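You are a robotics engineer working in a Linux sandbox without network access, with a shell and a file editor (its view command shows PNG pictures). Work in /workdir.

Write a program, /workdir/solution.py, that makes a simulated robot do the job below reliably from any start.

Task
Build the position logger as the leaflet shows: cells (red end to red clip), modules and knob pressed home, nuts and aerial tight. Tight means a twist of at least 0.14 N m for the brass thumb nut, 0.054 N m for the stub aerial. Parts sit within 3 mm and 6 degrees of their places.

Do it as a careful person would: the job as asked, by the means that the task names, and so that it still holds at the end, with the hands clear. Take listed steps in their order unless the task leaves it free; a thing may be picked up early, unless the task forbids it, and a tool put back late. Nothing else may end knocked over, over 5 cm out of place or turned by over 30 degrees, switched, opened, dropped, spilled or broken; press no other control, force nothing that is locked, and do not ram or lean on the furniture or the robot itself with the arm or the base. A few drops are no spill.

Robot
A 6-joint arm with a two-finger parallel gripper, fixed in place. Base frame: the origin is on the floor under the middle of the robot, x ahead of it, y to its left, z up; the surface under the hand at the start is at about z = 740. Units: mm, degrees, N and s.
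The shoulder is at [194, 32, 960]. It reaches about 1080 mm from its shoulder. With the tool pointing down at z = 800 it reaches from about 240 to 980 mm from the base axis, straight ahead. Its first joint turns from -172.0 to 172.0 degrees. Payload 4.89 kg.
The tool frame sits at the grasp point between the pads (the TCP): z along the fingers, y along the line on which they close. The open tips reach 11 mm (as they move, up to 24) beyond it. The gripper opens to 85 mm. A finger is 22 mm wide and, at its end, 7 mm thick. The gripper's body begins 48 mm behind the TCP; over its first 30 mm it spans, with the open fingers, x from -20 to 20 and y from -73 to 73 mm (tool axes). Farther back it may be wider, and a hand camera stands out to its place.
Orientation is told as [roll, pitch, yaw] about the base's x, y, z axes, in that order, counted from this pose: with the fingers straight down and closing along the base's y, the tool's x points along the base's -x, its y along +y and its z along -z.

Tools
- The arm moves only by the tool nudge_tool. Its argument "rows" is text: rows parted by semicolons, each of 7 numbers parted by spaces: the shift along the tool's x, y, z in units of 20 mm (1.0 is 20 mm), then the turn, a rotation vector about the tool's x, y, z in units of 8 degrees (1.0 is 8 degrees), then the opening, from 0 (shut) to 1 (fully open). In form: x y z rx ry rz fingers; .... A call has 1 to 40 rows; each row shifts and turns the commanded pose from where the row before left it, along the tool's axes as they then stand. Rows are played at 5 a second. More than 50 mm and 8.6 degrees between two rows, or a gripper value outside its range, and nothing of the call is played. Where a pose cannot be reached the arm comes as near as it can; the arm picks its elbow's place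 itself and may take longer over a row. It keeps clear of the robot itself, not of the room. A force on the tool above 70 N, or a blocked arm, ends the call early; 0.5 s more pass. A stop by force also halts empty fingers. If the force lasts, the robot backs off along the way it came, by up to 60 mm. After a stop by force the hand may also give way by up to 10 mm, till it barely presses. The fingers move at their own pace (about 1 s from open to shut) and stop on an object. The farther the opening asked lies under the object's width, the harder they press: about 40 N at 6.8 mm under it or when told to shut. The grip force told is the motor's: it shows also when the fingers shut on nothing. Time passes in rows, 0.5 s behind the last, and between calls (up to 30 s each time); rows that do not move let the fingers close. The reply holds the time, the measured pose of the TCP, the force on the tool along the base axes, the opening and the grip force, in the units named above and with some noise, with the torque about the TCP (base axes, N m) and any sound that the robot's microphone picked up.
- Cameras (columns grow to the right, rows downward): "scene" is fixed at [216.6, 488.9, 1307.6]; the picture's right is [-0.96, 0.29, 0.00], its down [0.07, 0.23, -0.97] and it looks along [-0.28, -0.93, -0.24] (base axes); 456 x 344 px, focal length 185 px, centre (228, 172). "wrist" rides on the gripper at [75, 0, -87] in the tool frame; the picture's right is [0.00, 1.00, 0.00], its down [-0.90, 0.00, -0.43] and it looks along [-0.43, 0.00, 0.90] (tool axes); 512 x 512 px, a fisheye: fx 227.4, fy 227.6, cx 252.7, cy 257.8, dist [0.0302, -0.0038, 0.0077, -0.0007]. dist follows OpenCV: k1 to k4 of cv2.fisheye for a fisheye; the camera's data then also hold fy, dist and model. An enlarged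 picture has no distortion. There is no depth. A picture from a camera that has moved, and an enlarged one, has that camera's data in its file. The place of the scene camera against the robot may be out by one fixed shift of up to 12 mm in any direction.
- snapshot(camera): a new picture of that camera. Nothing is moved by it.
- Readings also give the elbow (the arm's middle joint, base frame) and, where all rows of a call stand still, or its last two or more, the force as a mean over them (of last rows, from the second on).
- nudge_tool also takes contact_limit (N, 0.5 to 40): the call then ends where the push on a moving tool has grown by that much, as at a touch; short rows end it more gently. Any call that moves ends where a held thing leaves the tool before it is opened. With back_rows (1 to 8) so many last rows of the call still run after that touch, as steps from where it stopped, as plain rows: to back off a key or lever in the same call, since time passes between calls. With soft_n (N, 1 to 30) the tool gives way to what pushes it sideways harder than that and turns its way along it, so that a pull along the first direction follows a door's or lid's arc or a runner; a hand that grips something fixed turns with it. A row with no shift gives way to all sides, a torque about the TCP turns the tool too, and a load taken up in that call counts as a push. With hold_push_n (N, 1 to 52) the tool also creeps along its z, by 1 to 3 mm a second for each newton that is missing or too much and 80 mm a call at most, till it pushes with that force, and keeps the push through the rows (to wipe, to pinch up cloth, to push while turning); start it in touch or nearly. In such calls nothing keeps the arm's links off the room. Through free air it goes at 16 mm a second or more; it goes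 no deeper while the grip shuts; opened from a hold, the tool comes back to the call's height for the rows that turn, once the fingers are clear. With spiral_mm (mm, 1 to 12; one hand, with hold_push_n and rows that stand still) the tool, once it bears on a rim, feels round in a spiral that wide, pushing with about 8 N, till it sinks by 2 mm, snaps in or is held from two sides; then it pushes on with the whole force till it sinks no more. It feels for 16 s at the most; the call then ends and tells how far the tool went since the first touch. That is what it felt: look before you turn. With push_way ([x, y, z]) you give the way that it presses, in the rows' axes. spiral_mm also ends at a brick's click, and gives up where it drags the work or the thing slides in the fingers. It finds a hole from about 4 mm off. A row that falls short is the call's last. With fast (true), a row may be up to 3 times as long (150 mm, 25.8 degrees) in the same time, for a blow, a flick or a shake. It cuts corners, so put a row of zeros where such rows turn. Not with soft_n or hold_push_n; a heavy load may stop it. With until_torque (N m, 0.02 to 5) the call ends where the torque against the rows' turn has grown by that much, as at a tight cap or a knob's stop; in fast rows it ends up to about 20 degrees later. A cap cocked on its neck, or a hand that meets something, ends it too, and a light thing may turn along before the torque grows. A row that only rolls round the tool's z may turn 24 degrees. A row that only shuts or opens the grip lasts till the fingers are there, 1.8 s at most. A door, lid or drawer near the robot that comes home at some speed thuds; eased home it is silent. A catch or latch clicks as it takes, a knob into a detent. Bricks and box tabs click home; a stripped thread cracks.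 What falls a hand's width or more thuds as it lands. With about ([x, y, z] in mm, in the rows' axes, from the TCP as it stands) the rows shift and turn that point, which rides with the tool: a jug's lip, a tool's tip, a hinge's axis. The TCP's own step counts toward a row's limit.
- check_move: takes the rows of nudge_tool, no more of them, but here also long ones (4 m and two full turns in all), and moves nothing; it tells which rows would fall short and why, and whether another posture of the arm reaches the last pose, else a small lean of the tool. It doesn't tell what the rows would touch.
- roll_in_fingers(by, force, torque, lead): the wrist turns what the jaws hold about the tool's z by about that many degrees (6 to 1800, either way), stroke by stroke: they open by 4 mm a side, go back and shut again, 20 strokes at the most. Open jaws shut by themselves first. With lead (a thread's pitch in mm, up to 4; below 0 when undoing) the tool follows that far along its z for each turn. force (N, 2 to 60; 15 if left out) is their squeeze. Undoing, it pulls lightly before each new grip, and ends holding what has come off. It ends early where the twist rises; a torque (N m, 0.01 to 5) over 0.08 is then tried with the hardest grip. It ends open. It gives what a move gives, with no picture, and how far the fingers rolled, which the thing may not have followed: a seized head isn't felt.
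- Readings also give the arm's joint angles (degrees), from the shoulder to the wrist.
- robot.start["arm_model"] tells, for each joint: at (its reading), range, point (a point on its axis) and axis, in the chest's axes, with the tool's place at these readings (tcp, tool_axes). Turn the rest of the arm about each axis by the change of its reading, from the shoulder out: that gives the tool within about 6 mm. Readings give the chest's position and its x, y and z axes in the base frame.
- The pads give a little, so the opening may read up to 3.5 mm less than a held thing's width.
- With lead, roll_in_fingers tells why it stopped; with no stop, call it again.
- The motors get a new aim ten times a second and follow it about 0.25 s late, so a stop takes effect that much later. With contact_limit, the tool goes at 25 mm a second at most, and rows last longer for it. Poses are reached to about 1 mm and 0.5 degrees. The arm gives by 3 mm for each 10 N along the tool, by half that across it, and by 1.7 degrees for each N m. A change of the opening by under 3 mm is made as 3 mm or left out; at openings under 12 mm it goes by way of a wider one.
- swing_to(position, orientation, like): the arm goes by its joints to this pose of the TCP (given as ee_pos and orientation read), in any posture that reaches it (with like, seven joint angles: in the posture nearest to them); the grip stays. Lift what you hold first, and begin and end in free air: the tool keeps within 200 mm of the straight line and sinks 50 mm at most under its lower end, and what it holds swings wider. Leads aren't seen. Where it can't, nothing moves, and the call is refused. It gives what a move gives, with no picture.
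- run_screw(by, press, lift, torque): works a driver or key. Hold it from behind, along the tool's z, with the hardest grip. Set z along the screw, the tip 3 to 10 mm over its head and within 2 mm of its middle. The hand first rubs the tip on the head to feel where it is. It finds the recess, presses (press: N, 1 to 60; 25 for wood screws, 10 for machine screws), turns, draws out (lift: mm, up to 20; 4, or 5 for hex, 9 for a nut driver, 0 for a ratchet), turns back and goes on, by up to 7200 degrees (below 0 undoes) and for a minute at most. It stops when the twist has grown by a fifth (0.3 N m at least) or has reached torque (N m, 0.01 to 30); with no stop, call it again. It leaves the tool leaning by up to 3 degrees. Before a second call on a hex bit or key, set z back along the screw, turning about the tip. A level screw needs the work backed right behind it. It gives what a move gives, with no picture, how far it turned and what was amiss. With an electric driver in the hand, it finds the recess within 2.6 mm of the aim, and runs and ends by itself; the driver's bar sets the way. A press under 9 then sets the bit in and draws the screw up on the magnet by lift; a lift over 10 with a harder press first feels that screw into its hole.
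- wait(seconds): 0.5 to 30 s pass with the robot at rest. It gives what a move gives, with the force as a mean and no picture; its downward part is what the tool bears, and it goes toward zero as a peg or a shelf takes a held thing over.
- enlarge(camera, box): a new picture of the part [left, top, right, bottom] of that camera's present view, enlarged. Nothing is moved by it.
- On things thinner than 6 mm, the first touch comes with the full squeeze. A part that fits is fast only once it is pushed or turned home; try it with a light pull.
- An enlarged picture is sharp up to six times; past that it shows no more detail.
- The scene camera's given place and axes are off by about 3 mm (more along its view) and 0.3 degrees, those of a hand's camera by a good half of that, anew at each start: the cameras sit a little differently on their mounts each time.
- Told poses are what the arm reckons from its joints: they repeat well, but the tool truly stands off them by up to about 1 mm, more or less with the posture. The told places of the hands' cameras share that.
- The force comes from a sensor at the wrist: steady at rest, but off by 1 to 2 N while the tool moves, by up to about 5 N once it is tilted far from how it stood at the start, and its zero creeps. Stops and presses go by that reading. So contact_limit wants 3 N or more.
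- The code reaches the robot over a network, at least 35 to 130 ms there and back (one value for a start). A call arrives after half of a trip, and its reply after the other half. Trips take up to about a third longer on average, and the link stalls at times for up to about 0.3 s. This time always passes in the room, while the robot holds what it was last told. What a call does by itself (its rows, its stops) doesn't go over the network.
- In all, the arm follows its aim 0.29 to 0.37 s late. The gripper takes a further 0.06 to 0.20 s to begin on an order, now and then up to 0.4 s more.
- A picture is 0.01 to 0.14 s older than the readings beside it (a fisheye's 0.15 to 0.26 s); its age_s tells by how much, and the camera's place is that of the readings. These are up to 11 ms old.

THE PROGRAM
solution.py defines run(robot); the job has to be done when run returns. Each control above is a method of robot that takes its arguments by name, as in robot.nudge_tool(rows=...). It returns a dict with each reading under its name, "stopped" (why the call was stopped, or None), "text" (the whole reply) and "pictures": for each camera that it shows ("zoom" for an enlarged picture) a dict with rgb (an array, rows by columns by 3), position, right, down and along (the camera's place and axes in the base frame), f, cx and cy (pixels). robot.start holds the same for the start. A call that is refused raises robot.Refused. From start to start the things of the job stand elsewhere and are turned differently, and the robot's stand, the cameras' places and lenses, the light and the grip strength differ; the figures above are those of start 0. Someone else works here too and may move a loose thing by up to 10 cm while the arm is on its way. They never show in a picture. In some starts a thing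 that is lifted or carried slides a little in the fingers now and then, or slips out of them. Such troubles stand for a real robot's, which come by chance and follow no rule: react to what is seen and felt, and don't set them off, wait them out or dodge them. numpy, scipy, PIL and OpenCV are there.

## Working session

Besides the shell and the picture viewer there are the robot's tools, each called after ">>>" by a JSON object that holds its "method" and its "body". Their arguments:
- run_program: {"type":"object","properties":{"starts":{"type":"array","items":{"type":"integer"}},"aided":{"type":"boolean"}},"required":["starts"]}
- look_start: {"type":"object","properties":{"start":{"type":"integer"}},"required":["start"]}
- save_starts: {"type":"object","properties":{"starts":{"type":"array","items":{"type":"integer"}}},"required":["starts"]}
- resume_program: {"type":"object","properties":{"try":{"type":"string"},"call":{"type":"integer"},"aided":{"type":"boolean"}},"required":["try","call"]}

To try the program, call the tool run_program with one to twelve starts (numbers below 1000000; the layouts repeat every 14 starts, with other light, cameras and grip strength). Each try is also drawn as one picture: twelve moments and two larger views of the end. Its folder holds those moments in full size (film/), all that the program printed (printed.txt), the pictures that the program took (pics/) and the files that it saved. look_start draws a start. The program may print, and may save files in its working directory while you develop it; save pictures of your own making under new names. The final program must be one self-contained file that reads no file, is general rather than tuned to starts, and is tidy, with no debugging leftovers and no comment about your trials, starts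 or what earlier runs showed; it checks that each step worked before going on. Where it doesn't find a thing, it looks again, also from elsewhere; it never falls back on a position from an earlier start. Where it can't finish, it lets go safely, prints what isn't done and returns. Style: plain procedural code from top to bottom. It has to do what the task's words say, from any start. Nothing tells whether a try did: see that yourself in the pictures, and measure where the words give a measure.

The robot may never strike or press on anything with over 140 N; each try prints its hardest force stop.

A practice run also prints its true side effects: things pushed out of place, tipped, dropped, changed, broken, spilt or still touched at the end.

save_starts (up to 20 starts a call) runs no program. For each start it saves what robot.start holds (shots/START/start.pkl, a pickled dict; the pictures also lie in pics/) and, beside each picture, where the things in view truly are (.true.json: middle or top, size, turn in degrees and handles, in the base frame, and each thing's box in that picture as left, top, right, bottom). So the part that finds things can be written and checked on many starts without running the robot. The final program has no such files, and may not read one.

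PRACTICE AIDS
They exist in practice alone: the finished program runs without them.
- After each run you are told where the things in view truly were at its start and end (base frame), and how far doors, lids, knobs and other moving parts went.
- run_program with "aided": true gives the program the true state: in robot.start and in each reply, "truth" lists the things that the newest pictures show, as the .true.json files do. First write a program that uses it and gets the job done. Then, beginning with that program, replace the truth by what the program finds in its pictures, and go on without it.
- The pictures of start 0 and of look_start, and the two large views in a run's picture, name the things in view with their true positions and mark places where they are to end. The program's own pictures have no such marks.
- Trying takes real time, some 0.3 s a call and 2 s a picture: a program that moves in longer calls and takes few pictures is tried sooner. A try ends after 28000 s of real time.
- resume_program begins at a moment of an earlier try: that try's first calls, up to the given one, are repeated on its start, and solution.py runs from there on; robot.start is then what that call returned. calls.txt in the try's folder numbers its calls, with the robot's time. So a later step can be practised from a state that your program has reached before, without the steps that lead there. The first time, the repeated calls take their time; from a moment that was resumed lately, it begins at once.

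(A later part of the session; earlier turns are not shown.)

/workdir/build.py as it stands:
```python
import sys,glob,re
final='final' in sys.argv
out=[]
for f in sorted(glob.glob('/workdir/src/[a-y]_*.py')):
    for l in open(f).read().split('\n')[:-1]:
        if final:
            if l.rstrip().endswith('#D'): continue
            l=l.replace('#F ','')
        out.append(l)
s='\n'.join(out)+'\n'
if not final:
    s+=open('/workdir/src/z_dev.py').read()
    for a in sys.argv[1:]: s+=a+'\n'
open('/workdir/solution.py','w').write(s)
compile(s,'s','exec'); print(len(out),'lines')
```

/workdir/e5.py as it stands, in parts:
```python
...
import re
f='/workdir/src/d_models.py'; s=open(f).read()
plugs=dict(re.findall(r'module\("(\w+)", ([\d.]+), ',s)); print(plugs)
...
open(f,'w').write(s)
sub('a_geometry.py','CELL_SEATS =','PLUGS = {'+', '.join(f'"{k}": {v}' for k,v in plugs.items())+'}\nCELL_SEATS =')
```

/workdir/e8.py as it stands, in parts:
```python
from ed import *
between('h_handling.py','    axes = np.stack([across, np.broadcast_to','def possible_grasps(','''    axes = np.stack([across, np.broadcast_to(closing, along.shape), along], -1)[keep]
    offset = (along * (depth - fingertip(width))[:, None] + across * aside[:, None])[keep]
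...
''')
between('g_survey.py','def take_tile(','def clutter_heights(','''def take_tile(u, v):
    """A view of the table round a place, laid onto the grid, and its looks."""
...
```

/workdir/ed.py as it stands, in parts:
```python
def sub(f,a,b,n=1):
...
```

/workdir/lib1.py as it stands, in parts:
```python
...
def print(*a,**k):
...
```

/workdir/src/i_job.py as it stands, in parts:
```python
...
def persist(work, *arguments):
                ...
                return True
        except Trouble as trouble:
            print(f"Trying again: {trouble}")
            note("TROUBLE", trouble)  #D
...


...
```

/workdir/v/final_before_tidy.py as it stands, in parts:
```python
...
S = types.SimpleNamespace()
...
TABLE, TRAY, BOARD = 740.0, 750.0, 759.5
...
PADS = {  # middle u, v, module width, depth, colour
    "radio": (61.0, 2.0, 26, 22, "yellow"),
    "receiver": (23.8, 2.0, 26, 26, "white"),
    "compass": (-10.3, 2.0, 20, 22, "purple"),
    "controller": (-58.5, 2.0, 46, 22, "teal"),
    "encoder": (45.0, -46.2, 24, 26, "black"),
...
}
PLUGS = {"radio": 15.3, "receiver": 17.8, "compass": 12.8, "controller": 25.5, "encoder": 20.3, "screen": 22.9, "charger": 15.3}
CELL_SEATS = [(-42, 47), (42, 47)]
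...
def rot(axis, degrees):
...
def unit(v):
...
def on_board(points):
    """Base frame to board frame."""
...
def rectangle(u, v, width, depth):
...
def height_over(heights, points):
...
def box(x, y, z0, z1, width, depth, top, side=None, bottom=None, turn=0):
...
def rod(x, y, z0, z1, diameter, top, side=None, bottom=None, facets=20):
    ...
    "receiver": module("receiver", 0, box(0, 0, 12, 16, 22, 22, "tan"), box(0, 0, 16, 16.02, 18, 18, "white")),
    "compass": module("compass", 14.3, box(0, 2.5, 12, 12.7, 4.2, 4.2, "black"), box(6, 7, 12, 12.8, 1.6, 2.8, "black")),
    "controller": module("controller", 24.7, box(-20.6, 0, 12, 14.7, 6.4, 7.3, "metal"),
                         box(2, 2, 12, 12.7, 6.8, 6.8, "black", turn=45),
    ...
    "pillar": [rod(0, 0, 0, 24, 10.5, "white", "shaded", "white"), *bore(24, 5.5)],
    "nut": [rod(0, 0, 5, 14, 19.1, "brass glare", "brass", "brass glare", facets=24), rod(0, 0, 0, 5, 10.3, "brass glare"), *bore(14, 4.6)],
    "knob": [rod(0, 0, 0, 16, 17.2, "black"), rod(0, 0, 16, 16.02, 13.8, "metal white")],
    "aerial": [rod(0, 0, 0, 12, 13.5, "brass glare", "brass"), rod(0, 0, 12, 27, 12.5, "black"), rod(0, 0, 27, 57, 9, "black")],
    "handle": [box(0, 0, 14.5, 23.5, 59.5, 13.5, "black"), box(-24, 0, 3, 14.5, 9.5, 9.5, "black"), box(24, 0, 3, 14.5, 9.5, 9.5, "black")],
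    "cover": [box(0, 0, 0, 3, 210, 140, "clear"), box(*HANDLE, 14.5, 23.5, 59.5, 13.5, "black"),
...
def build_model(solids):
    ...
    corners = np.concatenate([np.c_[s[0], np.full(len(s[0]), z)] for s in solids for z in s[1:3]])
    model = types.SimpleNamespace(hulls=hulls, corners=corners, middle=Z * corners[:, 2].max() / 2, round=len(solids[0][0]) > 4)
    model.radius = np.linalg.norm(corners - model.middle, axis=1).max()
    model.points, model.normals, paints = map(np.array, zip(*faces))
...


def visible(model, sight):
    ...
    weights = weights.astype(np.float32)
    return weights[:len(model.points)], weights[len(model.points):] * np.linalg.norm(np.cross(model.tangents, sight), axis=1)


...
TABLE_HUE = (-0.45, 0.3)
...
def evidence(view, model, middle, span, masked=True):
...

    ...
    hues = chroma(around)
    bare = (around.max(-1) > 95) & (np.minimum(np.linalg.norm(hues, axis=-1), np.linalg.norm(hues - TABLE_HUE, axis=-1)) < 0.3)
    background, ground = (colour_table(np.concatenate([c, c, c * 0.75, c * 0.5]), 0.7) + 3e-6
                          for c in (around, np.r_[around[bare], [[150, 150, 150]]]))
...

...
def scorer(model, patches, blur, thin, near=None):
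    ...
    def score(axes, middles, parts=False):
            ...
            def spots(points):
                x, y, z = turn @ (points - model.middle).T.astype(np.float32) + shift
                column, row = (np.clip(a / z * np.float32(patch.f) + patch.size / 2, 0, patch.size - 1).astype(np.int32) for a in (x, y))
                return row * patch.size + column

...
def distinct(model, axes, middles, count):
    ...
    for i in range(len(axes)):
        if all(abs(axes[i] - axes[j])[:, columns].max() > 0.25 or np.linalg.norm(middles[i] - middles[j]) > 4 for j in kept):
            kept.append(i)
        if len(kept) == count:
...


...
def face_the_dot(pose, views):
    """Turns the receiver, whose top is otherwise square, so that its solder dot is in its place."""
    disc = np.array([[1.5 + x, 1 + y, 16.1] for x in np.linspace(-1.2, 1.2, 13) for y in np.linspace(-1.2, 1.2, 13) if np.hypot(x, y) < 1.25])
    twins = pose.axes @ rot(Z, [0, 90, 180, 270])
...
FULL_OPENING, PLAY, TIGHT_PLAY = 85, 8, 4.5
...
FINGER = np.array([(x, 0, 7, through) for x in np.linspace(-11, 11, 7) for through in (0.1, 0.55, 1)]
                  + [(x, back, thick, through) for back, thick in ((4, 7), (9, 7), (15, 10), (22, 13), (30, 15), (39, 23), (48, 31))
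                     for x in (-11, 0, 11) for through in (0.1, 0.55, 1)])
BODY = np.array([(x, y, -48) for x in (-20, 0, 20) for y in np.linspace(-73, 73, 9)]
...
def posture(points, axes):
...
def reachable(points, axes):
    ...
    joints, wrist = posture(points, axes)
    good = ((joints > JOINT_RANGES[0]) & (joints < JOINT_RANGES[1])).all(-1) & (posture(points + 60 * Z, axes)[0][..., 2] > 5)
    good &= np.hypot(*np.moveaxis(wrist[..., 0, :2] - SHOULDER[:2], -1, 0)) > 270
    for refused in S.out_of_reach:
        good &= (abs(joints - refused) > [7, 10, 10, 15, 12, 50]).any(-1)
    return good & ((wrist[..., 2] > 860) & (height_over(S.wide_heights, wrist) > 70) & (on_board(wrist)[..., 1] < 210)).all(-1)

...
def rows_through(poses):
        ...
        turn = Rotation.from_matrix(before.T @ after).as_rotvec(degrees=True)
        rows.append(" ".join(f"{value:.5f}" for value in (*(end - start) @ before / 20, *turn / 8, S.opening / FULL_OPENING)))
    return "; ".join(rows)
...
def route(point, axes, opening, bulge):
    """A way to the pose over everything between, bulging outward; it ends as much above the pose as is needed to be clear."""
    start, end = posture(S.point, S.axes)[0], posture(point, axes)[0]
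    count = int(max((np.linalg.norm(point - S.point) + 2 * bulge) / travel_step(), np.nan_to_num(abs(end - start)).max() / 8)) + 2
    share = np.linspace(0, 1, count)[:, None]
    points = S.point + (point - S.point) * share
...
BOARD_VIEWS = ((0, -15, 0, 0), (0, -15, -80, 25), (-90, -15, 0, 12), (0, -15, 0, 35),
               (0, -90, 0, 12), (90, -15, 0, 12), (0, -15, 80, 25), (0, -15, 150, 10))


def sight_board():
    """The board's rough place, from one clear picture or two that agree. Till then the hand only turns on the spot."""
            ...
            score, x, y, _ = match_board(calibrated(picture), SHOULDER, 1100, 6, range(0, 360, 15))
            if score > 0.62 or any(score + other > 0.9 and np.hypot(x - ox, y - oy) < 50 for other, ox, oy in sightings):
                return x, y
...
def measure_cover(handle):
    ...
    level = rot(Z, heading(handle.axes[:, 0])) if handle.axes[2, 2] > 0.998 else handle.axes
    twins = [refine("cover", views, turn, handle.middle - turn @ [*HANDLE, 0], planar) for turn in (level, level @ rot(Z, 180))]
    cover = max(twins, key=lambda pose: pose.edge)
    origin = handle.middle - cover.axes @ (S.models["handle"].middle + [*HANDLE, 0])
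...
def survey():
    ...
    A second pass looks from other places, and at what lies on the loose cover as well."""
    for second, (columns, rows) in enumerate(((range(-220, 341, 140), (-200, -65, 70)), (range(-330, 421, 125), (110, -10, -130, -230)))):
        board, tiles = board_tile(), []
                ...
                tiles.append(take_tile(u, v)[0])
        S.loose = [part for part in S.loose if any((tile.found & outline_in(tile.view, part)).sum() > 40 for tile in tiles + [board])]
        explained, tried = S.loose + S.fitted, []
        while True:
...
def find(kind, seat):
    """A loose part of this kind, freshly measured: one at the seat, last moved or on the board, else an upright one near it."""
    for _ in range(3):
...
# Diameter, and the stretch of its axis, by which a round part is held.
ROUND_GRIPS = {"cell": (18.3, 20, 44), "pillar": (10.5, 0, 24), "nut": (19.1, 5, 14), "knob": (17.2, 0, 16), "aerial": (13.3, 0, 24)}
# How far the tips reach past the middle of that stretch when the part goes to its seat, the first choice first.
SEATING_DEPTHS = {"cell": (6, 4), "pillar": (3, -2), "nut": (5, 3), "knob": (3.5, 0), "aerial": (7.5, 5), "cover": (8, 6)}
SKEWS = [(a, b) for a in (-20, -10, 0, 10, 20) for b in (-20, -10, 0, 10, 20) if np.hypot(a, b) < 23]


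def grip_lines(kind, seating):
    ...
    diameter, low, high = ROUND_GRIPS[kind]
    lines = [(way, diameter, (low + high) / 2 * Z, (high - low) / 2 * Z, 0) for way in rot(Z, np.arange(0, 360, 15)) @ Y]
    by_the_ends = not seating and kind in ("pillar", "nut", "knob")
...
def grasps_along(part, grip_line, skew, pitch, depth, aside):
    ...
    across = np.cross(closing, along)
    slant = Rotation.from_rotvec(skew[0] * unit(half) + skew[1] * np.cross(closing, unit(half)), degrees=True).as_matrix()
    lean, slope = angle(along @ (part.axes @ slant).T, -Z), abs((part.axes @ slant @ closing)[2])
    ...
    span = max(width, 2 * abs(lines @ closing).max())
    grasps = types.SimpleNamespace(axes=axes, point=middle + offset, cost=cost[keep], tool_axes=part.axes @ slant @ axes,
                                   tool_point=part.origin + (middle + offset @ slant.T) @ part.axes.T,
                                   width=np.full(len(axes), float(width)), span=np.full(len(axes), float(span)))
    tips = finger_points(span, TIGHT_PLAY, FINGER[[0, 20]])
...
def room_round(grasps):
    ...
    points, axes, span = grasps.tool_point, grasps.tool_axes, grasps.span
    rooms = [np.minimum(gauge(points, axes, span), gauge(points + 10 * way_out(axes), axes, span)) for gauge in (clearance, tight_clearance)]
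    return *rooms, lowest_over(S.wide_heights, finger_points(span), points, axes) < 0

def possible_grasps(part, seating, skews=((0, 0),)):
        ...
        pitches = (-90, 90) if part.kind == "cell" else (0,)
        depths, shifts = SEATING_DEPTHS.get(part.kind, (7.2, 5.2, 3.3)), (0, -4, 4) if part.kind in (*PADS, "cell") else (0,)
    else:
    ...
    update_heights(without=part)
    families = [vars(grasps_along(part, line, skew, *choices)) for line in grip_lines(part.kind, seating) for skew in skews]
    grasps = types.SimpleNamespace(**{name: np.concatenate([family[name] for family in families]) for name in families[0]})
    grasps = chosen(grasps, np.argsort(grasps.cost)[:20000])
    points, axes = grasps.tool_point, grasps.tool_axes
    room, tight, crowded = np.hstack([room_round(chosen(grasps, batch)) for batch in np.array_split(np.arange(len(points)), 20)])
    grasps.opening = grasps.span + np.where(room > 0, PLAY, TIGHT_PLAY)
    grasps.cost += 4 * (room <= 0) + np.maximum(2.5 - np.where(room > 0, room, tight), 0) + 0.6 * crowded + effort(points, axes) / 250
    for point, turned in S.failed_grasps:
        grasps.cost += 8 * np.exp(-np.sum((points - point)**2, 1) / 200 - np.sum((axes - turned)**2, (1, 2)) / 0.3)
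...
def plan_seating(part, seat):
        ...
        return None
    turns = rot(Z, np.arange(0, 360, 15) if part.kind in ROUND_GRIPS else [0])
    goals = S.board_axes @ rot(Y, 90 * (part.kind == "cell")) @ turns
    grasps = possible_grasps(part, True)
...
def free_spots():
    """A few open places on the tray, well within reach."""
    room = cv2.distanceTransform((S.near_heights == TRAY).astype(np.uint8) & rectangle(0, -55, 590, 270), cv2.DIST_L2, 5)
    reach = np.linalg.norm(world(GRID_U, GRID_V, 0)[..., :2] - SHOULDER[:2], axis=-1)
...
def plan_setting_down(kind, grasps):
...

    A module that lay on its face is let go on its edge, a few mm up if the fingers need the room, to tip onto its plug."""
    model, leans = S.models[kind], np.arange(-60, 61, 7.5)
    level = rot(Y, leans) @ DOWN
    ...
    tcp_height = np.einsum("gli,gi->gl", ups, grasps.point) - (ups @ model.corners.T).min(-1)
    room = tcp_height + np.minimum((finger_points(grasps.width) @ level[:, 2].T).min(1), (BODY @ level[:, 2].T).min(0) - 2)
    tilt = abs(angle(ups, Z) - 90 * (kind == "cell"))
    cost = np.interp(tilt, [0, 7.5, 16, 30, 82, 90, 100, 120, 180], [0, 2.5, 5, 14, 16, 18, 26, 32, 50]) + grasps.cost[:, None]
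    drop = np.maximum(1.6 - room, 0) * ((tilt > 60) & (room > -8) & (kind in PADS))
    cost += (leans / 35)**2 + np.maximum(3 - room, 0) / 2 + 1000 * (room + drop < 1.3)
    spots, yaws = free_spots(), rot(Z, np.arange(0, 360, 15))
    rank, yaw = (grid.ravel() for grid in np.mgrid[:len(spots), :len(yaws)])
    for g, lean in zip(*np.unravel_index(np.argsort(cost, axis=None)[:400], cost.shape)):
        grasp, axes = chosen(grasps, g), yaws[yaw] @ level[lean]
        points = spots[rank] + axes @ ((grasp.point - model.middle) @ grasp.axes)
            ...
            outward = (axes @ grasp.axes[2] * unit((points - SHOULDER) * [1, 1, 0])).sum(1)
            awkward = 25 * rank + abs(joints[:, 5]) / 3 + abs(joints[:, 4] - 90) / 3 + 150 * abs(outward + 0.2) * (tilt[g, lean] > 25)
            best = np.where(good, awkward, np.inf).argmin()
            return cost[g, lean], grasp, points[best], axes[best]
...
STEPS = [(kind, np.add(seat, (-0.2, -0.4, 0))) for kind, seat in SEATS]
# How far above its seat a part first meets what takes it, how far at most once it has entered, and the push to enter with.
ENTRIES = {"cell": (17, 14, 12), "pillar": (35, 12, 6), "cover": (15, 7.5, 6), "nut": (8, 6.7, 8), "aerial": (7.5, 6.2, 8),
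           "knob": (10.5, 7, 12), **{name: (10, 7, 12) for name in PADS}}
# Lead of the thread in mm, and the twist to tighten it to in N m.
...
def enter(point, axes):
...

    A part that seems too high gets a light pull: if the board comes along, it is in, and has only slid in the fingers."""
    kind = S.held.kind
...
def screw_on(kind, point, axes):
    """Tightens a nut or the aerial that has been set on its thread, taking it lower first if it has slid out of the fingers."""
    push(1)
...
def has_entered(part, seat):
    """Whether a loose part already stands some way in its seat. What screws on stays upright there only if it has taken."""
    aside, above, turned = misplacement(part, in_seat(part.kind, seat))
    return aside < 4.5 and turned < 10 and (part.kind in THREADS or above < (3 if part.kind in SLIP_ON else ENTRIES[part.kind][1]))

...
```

```bash
cd /workdir && cat ed.py && cp -r src v/src_before_tidy && cat > e9.py <<'EOF'
from ed import *
sub('a_geometry', '''PLUGS = {"radio": 15.3, "receiver": 17.8, "compass": 12.8, "controller": 25.5, "encoder": 20.3, "screen": 22.9, "charger": 15.3}''',
'''PLUGS = {  # width of the plug under each module
    "radio": 15.3, "receiver": 17.8, "compass": 12.8, "controller": 25.5,
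    "encoder": 20.3, "screen": 22.9, "charger": 15.3,
}''')
sub('d_models', '''box(0, 2.5, 12, 12.7, 4.2, 4.2, "black"), box(6, 7''', '''box(0, 2.5, 12, 12.7, 4.2, 4.2, "black"),
                      box(6, 7''')
sub('d_models', '''facets=24), rod(0, 0, 0, 5, 10.3''', '''facets=24),
            rod(0, 0, 0, 5, 10.3''')
sub('d_models', '''rod(0, 0, 12, 27, 12.5, "black"), rod(0, 0, 27''', '''rod(0, 0, 12, 27, 12.5, "black"),
               rod(0, 0, 27''')
sub('d_models', '''box(-24, 0, 3, 14.5, 9.5, 9.5, "black"), box(24, 0, 3, 14.5, 9.5, 9.5, "black")]''', '''*(box(x, 0, 3, 14.5, 9.5, 9.5, "black") for x in (-24, 24))]''')
sub('d_models', '''    model = types.SimpleNamespace(hulls=hulls, corners=corners, middle=Z * corners[:, 2].max() / 2, round=len(solids[0][0]) > 4)
''', '''    model = types.SimpleNamespace(hulls=hulls, corners=corners, round=len(solids[0][0]) > 4)
    model.middle = Z * corners[:, 2].max() / 2
''')
sub('d_models', '''    return weights[:len(model.points)], weights[len(model.points):] * np.linalg.norm(np.cross(model.tangents, sight), axis=1)''',
'''    faces, edges = np.split(weights, [len(model.points)])
    return faces, edges * np.linalg.norm(np.cross(model.tangents, sight), axis=1)''')
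sub('e_fit', '''    bare = (around.max(-1) > 95) & (np.minimum(np.linalg.norm(hues, axis=-1), np.linalg.norm(hues - TABLE_HUE, axis=-1)) < 0.3)
''', '''    off_hue = np.minimum(np.linalg.norm(hues, axis=-1), np.linalg.norm(hues - TABLE_HUE, axis=-1))
    bare = (around.max(-1) > 95) & (off_hue < 0.3)
''')
sub('e_fit', '''patch.size - 1).astype(np.int32) for a in (x, y))''', '''patch.size - 1).astype(np.int32)
                               for a in (x, y))''')
sub('e_fit', '''np.linalg.norm(middles[i] - middles[j]) > 4 for j in kept):''', '''np.linalg.norm(middles[i] - middles[j]) > 4
               for j in kept):''')
sub('e_fit', '''    disc = np.array([[1.5 + x, 1 + y, 16.1] for x in np.linspace(-1.2, 1.2, 13) for y in np.linspace(-1.2, 1.2, 13) if np.hypot(x, y) < 1.25])''',
'''    steps = np.linspace(-1.2, 1.2, 13)
    disc = np.array([[1.5 + x, 1 + y, 16.1] for x in steps for y in steps if np.hypot(x, y) < 1.25])''')
sub('f_arm', '''[(x, back, thick, through) for back, thick in''', '''[(x, back, thick, through)
                     for back, thick in''')
sub('f_arm', '''    good = ((joints > JOINT_RANGES[0]) & (joints < JOINT_RANGES[1])).all(-1) & (posture(points + 60 * Z, axes)[0][..., 2] > 5)
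''', '''    good = ((joints > JOINT_RANGES[0]) & (joints < JOINT_RANGES[1])).all(-1)
    good &= posture(points + 60 * Z, axes)[0][..., 2] > 5
''')
sub('f_arm', '''    return good & ((wrist[..., 2] > 860) & (height_over(S.wide_heights, wrist) > 70) & (on_board(wrist)[..., 1] < 210)).all(-1)''',
'''    clear = (wrist[..., 2] > 860) & (height_over(S.wide_heights, wrist) > 70) & (on_board(wrist)[..., 1] < 210)
    return good & clear.all(-1)''')
sub('f_arm', '''        rows.append(" ".join(f"{value:.5f}" for value in (*(end - start) @ before / 20, *turn / 8, S.opening / FULL_OPENING)))''',
'''        row = *(end - start) @ before / 20, *turn / 8, S.opening / FULL_OPENING
        rows.append(" ".join(f"{value:.5f}" for value in row))''')
sub('f_arm', '''"""A way to the pose over everything between, bulging outward; it ends as much above the pose as is needed to be clear."""''',
'''"""A way to the pose over everything between, bulging outward; it ends as far above the pose as keeps it clear."""''')
sub('f_arm', '''    count = int(max((np.linalg.norm(point - S.point) + 2 * bulge) / travel_step(), np.nan_to_num(abs(end - start)).max() / 8)) + 2
''', '''    length, turn = np.linalg.norm(point - S.point) + 2 * bulge, np.nan_to_num(abs(end - start)).max()
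    count = int(max(length / travel_step(), turn / 8)) + 2
''')
sub('g_survey', '''            if score > 0.62 or any(score + other > 0.9 and np.hypot(x - ox, y - oy) < 50 for other, ox, oy in sightings):''',
'''            agreed = any(score + other > 0.9 and np.hypot(x - ox, y - oy) < 50 for other, ox, oy in sightings)
            if score > 0.62 or agreed:''')
sub('g_survey', '''planar) for turn in (level, level @ rot(Z, 180))]''', '''planar)
             for turn in (level, level @ rot(Z, 180))]''')
sub('g_survey', '''enumerate(((range(-220, 341, 140), (-200, -65, 70)), (range(-330, 421, 125), (110, -10, -130, -230)))):''', '''enumerate(SURVEY_PASSES):''')
sub('g_survey', '''(0, -15, 80, 25), (0, -15, 150, 10))
''', '''(0, -15, 80, 25), (0, -15, 150, 10))
# The u and the v at which each pass of a survey aims its views.
SURVEY_PASSES = ((range(-220, 341, 140), (-200, -65, 70)), (range(-330, 421, 125), (110, -10, -130, -230)))
''')
sub('g_survey', '''S.loose = [part for part in S.loose if any((tile.found''', '''S.loose = [part for part in S.loose
                   if any((tile.found''')
sub('g_survey', '''"""A loose part of this kind, freshly measured: one at the seat, last moved or on the board, else an upright one near it."""''',
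'''"""A loose part of this kind, freshly measured.

    One at the seat, last moved or on the board comes first, then an upright one near the board."""''')
sub('h_handling', '''"knob": (17.2, 0, 16), "aerial": (13.3, 0, 24)}''', '''"knob": (17.2, 0, 16),
               "aerial": (13.3, 0, 24)}''')
sub('h_handling', '''"knob": (3.5, 0), "aerial": (7.5, 5), "cover": (8, 6)}''', '''"knob": (3.5, 0), "aerial": (7.5, 5),
                  "cover": (8, 6)}''')
sub('h_handling', '''    lines = [(way, diameter, (low + high) / 2 * Z, (high - low) / 2 * Z, 0) for way in rot(Z, np.arange(0, 360, 15)) @ Y]''',
'''    lines = [(way, diameter, (low + high) / 2 * Z, (high - low) / 2 * Z, 0) for way in YAWS @ Y]''')
sub('h_handling', '''    slant = Rotation.from_rotvec(skew[0] * unit(half) + skew[1] * np.cross(closing, unit(half)), degrees=True).as_matrix()''',
'''    slant = rot(skew[0] * unit(half) + skew[1] * np.cross(closing, unit(half)), 1)''')
sub('h_handling', '''cost=cost[keep], tool_axes=part.axes @ slant @ axes,
''', '''cost=cost[keep],
                                   tool_axes=part.axes @ slant @ axes,
''')
sub('h_handling', '''axes, span)) for gauge in (clearance, tight_clearance)]''', '''axes, span))
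             for gauge in (clearance, tight_clearance)]''')
sub('h_handling', '''        depths, shifts = SEATING_DEPTHS.get(part.kind, (7.2, 5.2, 3.3)), (0, -4, 4) if part.kind in (*PADS, "cell") else (0,)''',
'''        depths = SEATING_DEPTHS.get(part.kind, (7.2, 5.2, 3.3))
        shifts = (0, -4, 4) if part.kind in (*PADS, "cell") else (0,)''')
sub('h_handling', '''skew, *choices)) for line in grip_lines(part.kind, seating) for skew in skews]''', '''skew, *choices))
                for line in grip_lines(part.kind, seating) for skew in skews]''')
sub('h_handling', '''    grasps = types.SimpleNamespace(**{name: np.concatenate([family[name] for family in families]) for name in families[0]})''',
'''    grasps = types.SimpleNamespace(**{name: np.concatenate([each[name] for each in families]) for name in families[0]})''')
sub('h_handling', '''    room, tight, crowded = np.hstack([room_round(chosen(grasps, batch)) for batch in np.array_split(np.arange(len(points)), 20)])''',
'''    batches = np.array_split(np.arange(len(points)), 20)
    room, tight, crowded = np.hstack([room_round(chosen(grasps, batch)) for batch in batches])''')
sub('h_handling', ''' + np.maximum(2.5 - np.where(room > 0, room, tight), 0) + 0.6 * crowded + effort(points, axes) / 250''',
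''' + np.maximum(2.5 - np.where(room > 0, room, tight), 0)
    grasps.cost += 0.6 * crowded + effort(points, axes) / 250''')
sub('h_handling', '''    room = cv2.distanceTransform((S.near_heights == TRAY).astype(np.uint8) & rectangle(0, -55, 590, 270), cv2.DIST_L2, 5)''',
'''    bare = (S.near_heights == TRAY) & rectangle(0, -55, 590, 270)
    room = cv2.distanceTransform(bare.astype(np.uint8), cv2.DIST_L2, 5)''')
sub('h_handling', '''A module that lay on its face is let go on its edge, a few mm up if the fingers need the room, to tip onto its plug."""''',
'''A module that lay on its face is let go on its edge, a few mm up if the fingers need the room,
    so that it tips onto its plug."""''')
sub('h_handling', '''    room = tcp_height + np.minimum((finger_points(grasps.width) @ level[:, 2].T).min(1), (BODY @ level[:, 2].T).min(0) - 2)''',
'''    fingers, body = (finger_points(grasps.width) @ level[:, 2].T).min(1), (BODY @ level[:, 2].T).min(0)
    room = tcp_height + np.minimum(fingers, body - 2)''')
sub('h_handling', '''[0, 2.5, 5, 14, 16, 18, 26, 32, 50]) + grasps.cost[:, None]
''', '''[0, 2.5, 5, 14, 16, 18, 26, 32, 50])
''')
sub('h_handling', '''    cost += (leans / 35)**2 + np.maximum(3 - room, 0) / 2''', '''    cost += grasps.cost[:, None] + (leans / 35)**2 + np.maximum(3 - room, 0) / 2''')
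sub('h_handling', '''abs(joints[:, 4] - 90) / 3 + 150 * abs(outward + 0.2) * (tilt[g, lean] > 25)''', '''abs(joints[:, 4] - 90) / 3
            awkward += 150 * abs(outward + 0.2) * (tilt[g, lean] > 25)''')
sub('h_handling', '''    spots, yaws = free_spots(), rot(Z, np.arange(0, 360, 15))
    rank, yaw = (grid.ravel() for grid in np.mgrid[:len(spots), :len(yaws)])''', '''    spots = free_spots()
    rank, yaw = (grid.ravel() for grid in np.mgrid[:len(spots), :len(YAWS)])''')
sub('h_handling', '''yaws[yaw] @ level[lean]''', '''YAWS[yaw] @ level[lean]''')
sub('h_handling', '''    turns = rot(Z, np.arange(0, 360, 15) if part.kind in ROUND_GRIPS else [0])
''', '''    turns = YAWS if part.kind in ROUND_GRIPS else YAWS[:1]
''')
sub('h_handling', '''if np.hypot(a, b) < 23]
''', '''if np.hypot(a, b) < 23]
YAWS = rot(Z, np.arange(0, 360, 15))
''')
sub('i_job', '''# How far above its seat a part first meets what takes it, how far at most once it has entered, and the push to enter with.
ENTRIES = {"cell": (17, 14, 12), "pillar": (35, 12, 6), "cover": (15, 7.5, 6), "nut": (8, 6.7, 8), "aerial": (7.5, 6.2, 8),
           "knob"''', '''# A part's height above its seat at the first touch, its greatest height once it has entered, and the push to enter.
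ENTRIES = {"cell": (17, 14, 12), "pillar": (35, 12, 6), "cover": (15, 7.5, 6), "nut": (8, 6.7, 8),
           "aerial": (7.5, 6.2, 8), "knob"''')
sub('i_job', '''A part that seems too high gets a light pull: if the board comes along, it is in, and has only slid in the fingers."""''',
'''A part that seems too high gets a light pull: if that meets resistance, it is in and has slid in the fingers."""''')
sub('i_job', '''"""Tightens a nut or the aerial that has been set on its thread, taking it lower first if it has slid out of the fingers."""''',
'''"""Tightens a nut or the aerial that stands on its thread, taking it lower first if it has slid in the fingers."""''')
sub('i_job', '''"""Whether a loose part already stands some way in its seat. What screws on stays upright there only if it has taken."""''',
'''"""Whether a loose part already stands some way in its seat; a threaded one stays upright only if it has taken."""''')
sub('i_job', '''    return aside < 4.5 and turned < 10 and (part.kind in THREADS or above < (3 if part.kind in SLIP_ON else ENTRIES[part.kind][1]))''',
'''    low_enough = part.kind in THREADS or above < (3 if part.kind in SLIP_ON else ENTRIES[part.kind][1])
    return aside < 4.5 and turned < 10 and low_enough''')
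EOF
python e9.py; grep -nE '.{121,}' src/[a-y]_*.py | grep -v '#D$'
```

```text
def sub(f,a,b,n=1):
    f='/workdir/src/'+f; s=open(f).read(); assert s.count(a)>=1,(f,a); assert n!=1 or s.count(a)==1,(f,a,s.count(a)); open(f,'w').write(s.replace(a,b))
def between(f,a,b,new):
    f='/workdir/src/'+f; s=open(f).read(); i=s.index(a); j=s.index(b,i) if b else len(s); open(f,'w').write(s[:i]+new+s[j:])
src/a_geometry.py:28:PLUGS = {"radio": 15.3, "receiver": 17.8, "compass": 12.8, "controller": 25.5, "encoder": 20.3, "screen": 22.9, "charger": 15.3}
src/d_models.py:47:    "compass": module("compass", 14.3, box(0, 2.5, 12, 12.7, 4.2, 4.2, "black"), box(6, 7, 12, 12.8, 1.6, 2.8, "black")),
src/d_models.py:58:    "nut": [rod(0, 0, 5, 14, 19.1, "brass glare", "brass", "brass glare", facets=24), rod(0, 0, 0, 5, 10.3, "brass glare"), *bore(14, 4.6)],
src/d_models.py:60:    "aerial": [rod(0, 0, 0, 12, 13.5, "brass glare", "brass"), rod(0, 0, 12, 27, 12.5, "black"), rod(0, 0, 27, 57, 9, "black")],
src/d_models.py:61:    "handle": [box(0, 0, 14.5, 23.5, 59.5, 13.5, "black"), box(-24, 0, 3, 14.5, 9.5, 9.5, "black"), box(24, 0, 3, 14.5, 9.5, 9.5, "black")],
src/d_models.py:104:    model = types.SimpleNamespace(hulls=hulls, corners=corners, middle=Z * corners[:, 2].max() / 2, round=len(solids[0][0]) > 4)
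src/d_models.py:125:    return weights[:len(model.points)], weights[len(model.points):] * np.linalg.norm(np.cross(model.tangents, sight), axis=1)
src/e_fit.py:35:    bare = (around.max(-1) > 95) & (np.minimum(np.linalg.norm(hues, axis=-1), np.linalg.norm(hues - TABLE_HUE, axis=-1)) < 0.3)
src/e_fit.py:84:                column, row = (np.clip(a / z * np.float32(patch.f) + patch.size / 2, 0, patch.size - 1).astype(np.int32) for a in (x, y))
src/e_fit.py:124:        if all(abs(axes[i] - axes[j])[:, columns].max() > 0.25 or np.linalg.norm(middles[i] - middles[j]) > 4 for j in kept):
src/e_fit.py:169:    disc = np.array([[1.5 + x, 1 + y, 16.1] for x in np.linspace(-1.2, 1.2, 13) for y in np.linspace(-1.2, 1.2, 13) if np.hypot(x, y) < 1.25])
src/f_arm.py:20:                  + [(x, back, thick, through) for back, thick in ((4, 7), (9, 7), (15, 10), (22, 13), (30, 15), (39, 23), (48, 31))
src/f_arm.py:54:    good = ((joints > JOINT_RANGES[0]) & (joints < JOINT_RANGES[1])).all(-1) & (posture(points + 60 * Z, axes)[0][..., 2] > 5)
src/f_arm.py:58:    return good & ((wrist[..., 2] > 860) & (height_over(S.wide_heights, wrist) > 70) & (on_board(wrist)[..., 1] < 210)).all(-1)
src/f_arm.py:120:        rows.append(" ".join(f"{value:.5f}" for value in (*(end - start) @ before / 20, *turn / 8, S.opening / FULL_OPENING)))
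src/f_arm.py:173:    """A way to the pose over everything between, bulging outward; it ends as much above the pose as is needed to be clear."""
src/f_arm.py:175:    count = int(max((np.linalg.norm(point - S.point) + 2 * bulge) / travel_step(), np.nan_to_num(abs(end - start)).max() / 8)) + 2
src/g_survey.py:22:            if score > 0.62 or any(score + other > 0.9 and np.hypot(x - ox, y - oy) < 50 for other, ox, oy in sightings):
src/g_survey.py:139:    twins = [refine("cover", views, turn, handle.middle - turn @ [*HANDLE, 0], planar) for turn in (level, level @ rot(Z, 180))]
src/g_survey.py:172:    for second, (columns, rows) in enumerate(((range(-220, 341, 140), (-200, -65, 70)), (range(-330, 421, 125), (110, -10, -130, -230)))):
src/g_survey.py:177:        S.loose = [part for part in S.loose if any((tile.found & outline_in(tile.view, part)).sum() > 40 for tile in tiles + [board])]
src/g_survey.py:207:    """A loose part of this kind, freshly measured: one at the seat, last moved or on the board, else an upright one near it."""
src/h_handling.py:5:ROUND_GRIPS = {"cell": (18.3, 20, 44), "pillar": (10.5, 0, 24), "nut": (19.1, 5, 14), "knob": (17.2, 0, 16), "aerial": (13.3, 0, 24)}
src/h_handling.py:7:SEATING_DEPTHS = {"cell": (6, 4), "pillar": (3, -2), "nut": (5, 3), "knob": (3.5, 0), "aerial": (7.5, 5), "cover": (8, 6)}
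src/h_handling.py:21:    lines = [(way, diameter, (low + high) / 2 * Z, (high - low) / 2 * Z, 0) for way in rot(Z, np.arange(0, 360, 15)) @ Y]
src/h_handling.py:43:    slant = Rotation.from_rotvec(skew[0] * unit(half) + skew[1] * np.cross(closing, unit(half)), degrees=True).as_matrix()
src/h_handling.py:57:    grasps = types.SimpleNamespace(axes=axes, point=middle + offset, cost=cost[keep], tool_axes=part.axes @ slant @ axes,
src/h_handling.py:68:    rooms = [np.minimum(gauge(points, axes, span), gauge(points + 10 * way_out(axes), axes, span)) for gauge in (clearance, tight_clearance)]
src/h_handling.py:76:        depths, shifts = SEATING_DEPTHS.get(part.kind, (7.2, 5.2, 3.3)), (0, -4, 4) if part.kind in (*PADS, "cell") else (0,)
src/h_handling.py:81:    families = [vars(grasps_along(part, line, skew, *choices)) for line in grip_lines(part.kind, seating) for skew in skews]
src/h_handling.py:82:    grasps = types.SimpleNamespace(**{name: np.concatenate([family[name] for family in families]) for name in families[0]})
src/h_handling.py:85:    room, tight, crowded = np.hstack([room_round(chosen(grasps, batch)) for batch in np.array_split(np.arange(len(points)), 20)])
src/h_handling.py:87:    grasps.cost += 4 * (room <= 0) + np.maximum(2.5 - np.where(room > 0, room, tight), 0) + 0.6 * crowded + effort(points, axes) / 250
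src/h_handling.py:117:    room = cv2.distanceTransform((S.near_heights == TRAY).astype(np.uint8) & rectangle(0, -55, 590, 270), cv2.DIST_L2, 5)
src/h_handling.py:131:    A module that lay on its face is let go on its edge, a few mm up if the fingers need the room, to tip onto its plug."""
src/h_handling.py:136:    room = tcp_height + np.minimum((finger_points(grasps.width) @ level[:, 2].T).min(1), (BODY @ level[:, 2].T).min(0) - 2)
src/h_handling.py:138:    cost = np.interp(tilt, [0, 7.5, 16, 30, 82, 90, 100, 120, 180], [0, 2.5, 5, 14, 16, 18, 26, 32, 50]) + grasps.cost[:, None]
src/h_handling.py:151:            awkward = 25 * rank + abs(joints[:, 5]) / 3 + abs(joints[:, 4] - 90) / 3 + 150 * abs(outward + 0.2) * (tilt[g, lean] > 25)
src/i_job.py:13:# How far above its seat a part first meets what takes it, how far at most once it has entered, and the push to enter with.
src/i_job.py:14:ENTRIES = {"cell": (17, 14, 12), "pillar": (35, 12, 6), "cover": (15, 7.5, 6), "nut": (8, 6.7, 8), "aerial": (7.5, 6.2, 8),
src/i_job.py:45:    A part that seems too high gets a light pull: if the board comes along, it is in, and has only slid in the fingers."""
src/i_job.py:114:    """Tightens a nut or the aerial that has been set on its thread, taking it lower first if it has slid out of the fingers."""
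src/i_job.py:147:    """Whether a loose part already stands some way in its seat. What screws on stays upright there only if it has taken."""
src/i_job.py:149:    return aside < 4.5 and turned < 10 and (part.kind in THREADS or above < (3 if part.kind in SLIP_ON else ENTRIES[part.kind][1]))Traceback (most recent call last):
  File "/workdir/e9.py", line 2, in <module>
    sub('a_geometry', '''PLUGS = {"radio": 15.3, "receiver": 17.8, "compass": 12.8, "controller": 25.5, "encoder": 20.3, "screen": 22.9, "charger": 15.3}''',
    ~~~^^^^^^^^^^^^^^^^^^^^^^^^^^^^^^^^^^^^^^^^^^^^^^^^^^^^^^^^^^^^^^^^^^^^^^^^^^^^^^^^^^^^^^^^^^^^^^^^^^^^^^^^^^^^^^^^^^^^^^^^^^^^^^^^^^^^^^^^^^^^^^^^^^^^^^
    '''PLUGS = {  # width of the plug under each module
    ^^^^^^^^^^^^^^^^^^^^^^^^^^^^^^^^^^^^^^^^^^^^^^^^^^^
        "radio": 15.3, "receiver": 17.8, "compass": 12.8, "controller": 25.5,
        ^^^^^^^^^^^^^^^^^^^^^^^^^^^^^^^^^^^^^^^^^^^^^^^^^^^^^^^^^^^^^^^^^^^^^
        "encoder": 20.3, "screen": 22.9, "charger": 15.3,
        ^^^^^^^^^^^^^^^^^^^^^^^^^^^^^^^^^^^^^^^^^^^^^^^^^
    }''')
    ^^^^^
  File "/workdir/ed.py", line 2, in sub
    f='/workdir/src/'+f; s=open(f).read(); assert s.count(a)>=1,(f,a); assert n!=1 or s.count(a)==1,(f,a,s.count(a)); open(f,'w').write(s.replace(a,b))
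                           ~~~~^^^
FileNotFoundError: [Errno 2] No such file or directory: '/workdir/src/a_geometry'
```

```bash
cd /workdir && python - <<'EOF'
import re
s=open('e9.py').read()
s=re.sub(r"sub\('([a-z]_[a-z]+)',", r"sub('\1.py',", s)
s=s.replace("""'''    slant = rot(skew[0] * unit(half) + skew[1] * np.cross(closing, unit(half)), 1)''')""",
"""'''    twist = skew[0] * unit(half) + skew[1] * np.cross(closing, unit(half))
    slant = Rotation.from_rotvec(twist, degrees=True).as_matrix()''')""")
open('e9.py','w').write(s)
EOF
python e9.py; grep -nE '.{121,}' src/[a-y]_*.py | grep -v '#D$'
python - <<'EOF'
s=open('/workdir/build.py').read()
s=s.replace("s='\\n'.join(out)+'\\n'\n","s='\\n'.join(out)+'\\n'\ns=re.sub(r'\\n{4,}','\\n\\n\\n',s)\ns=re.sub(r'([^\\n])\\n(# -{20,} finding the board\\n|# -{20,} pictures\\n)',r'\\1\\n\\n\\n\\2',s)\n")
open('/workdir/build.py','w').write(s)
EOF
cd /workdir && python build.py final && python undefined.py && grep -n -B3 '^# -----' solution.py | cut -c1-100 | head -90
```

```text
1694 lines
undefined []
unused ['run']
S never set set() S never read set()
11-S = types.SimpleNamespace()
12-X, Y, Z = np.eye(3)
13-
14:# ---------------------------------------------------------------- the kit
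--
47-            + [(u, v, 5, 5, 794.5) for u, v in STUDS + [AERIAL_POST]])
48-
49-
50:# ---------------------------------------------------------------- geometry
--
83-    S.board_origin, S.board_axes = S.board[:3], rot(Z, yaw)
84-
85-
86:# ---------------------------------------------------------------- the heights of things on the t
--
130-    return local[..., 2] - heights[cells_of(local)]
131-
132-
133:# ---------------------------------------------------------------- pictures
--
166-    return np.stack([logs[..., 0] - logs[..., 1], logs[..., 2] - logs[..., 1]], -1)
167-
168-
169:# ---------------------------------------------------------------- finding the board
--
245-    return share
246-
247-
248:# ---------------------------------------------------------------- what the parts look like
--
397-    return colour_table(np.minimum(rgb, 255), 0.9)
398-
399-
400:# ---------------------------------------------------------------- measuring a part's pose
--
641-    return pose.edge > 0.36 and pose.colour > 0.1 and pose.score > 150
642-
643-
644:# ---------------------------------------------------------------- the arm
--
923-    return [calibrated(look(middle, distance, side, lean, field)) for side, lean in sides]
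924-
925-
926:# ---------------------------------------------------------------- finding the board and the loo
--
1151-    raise Trouble(f"no {kind} was found")
1152-
1153-
1154:# ---------------------------------------------------------------- planning a grasp
--
1335-    return part
1336-
1337-
1338:# ---------------------------------------------------------------- taking and leaving parts
--
1459-        S.point, S.axes = measured()
1460-
1461-
1462:# ---------------------------------------------------------------- fitting the parts
```

```bash
cd /workdir && python - <<'EOF'
from ed import *
sub('i_job.py','        except Trouble as trouble:\n            print(f"Trying','        except (Trouble, ValueError) as trouble:\n            print(f"Trying')
EOF
python build.py 'LAST_STEP=-1' && python undefined.py
```

```text
1730 lines
undefined []
unused ['run']
logged unused locals {'Refused', 'start', 'self'}
S never set set() S never read set()
```

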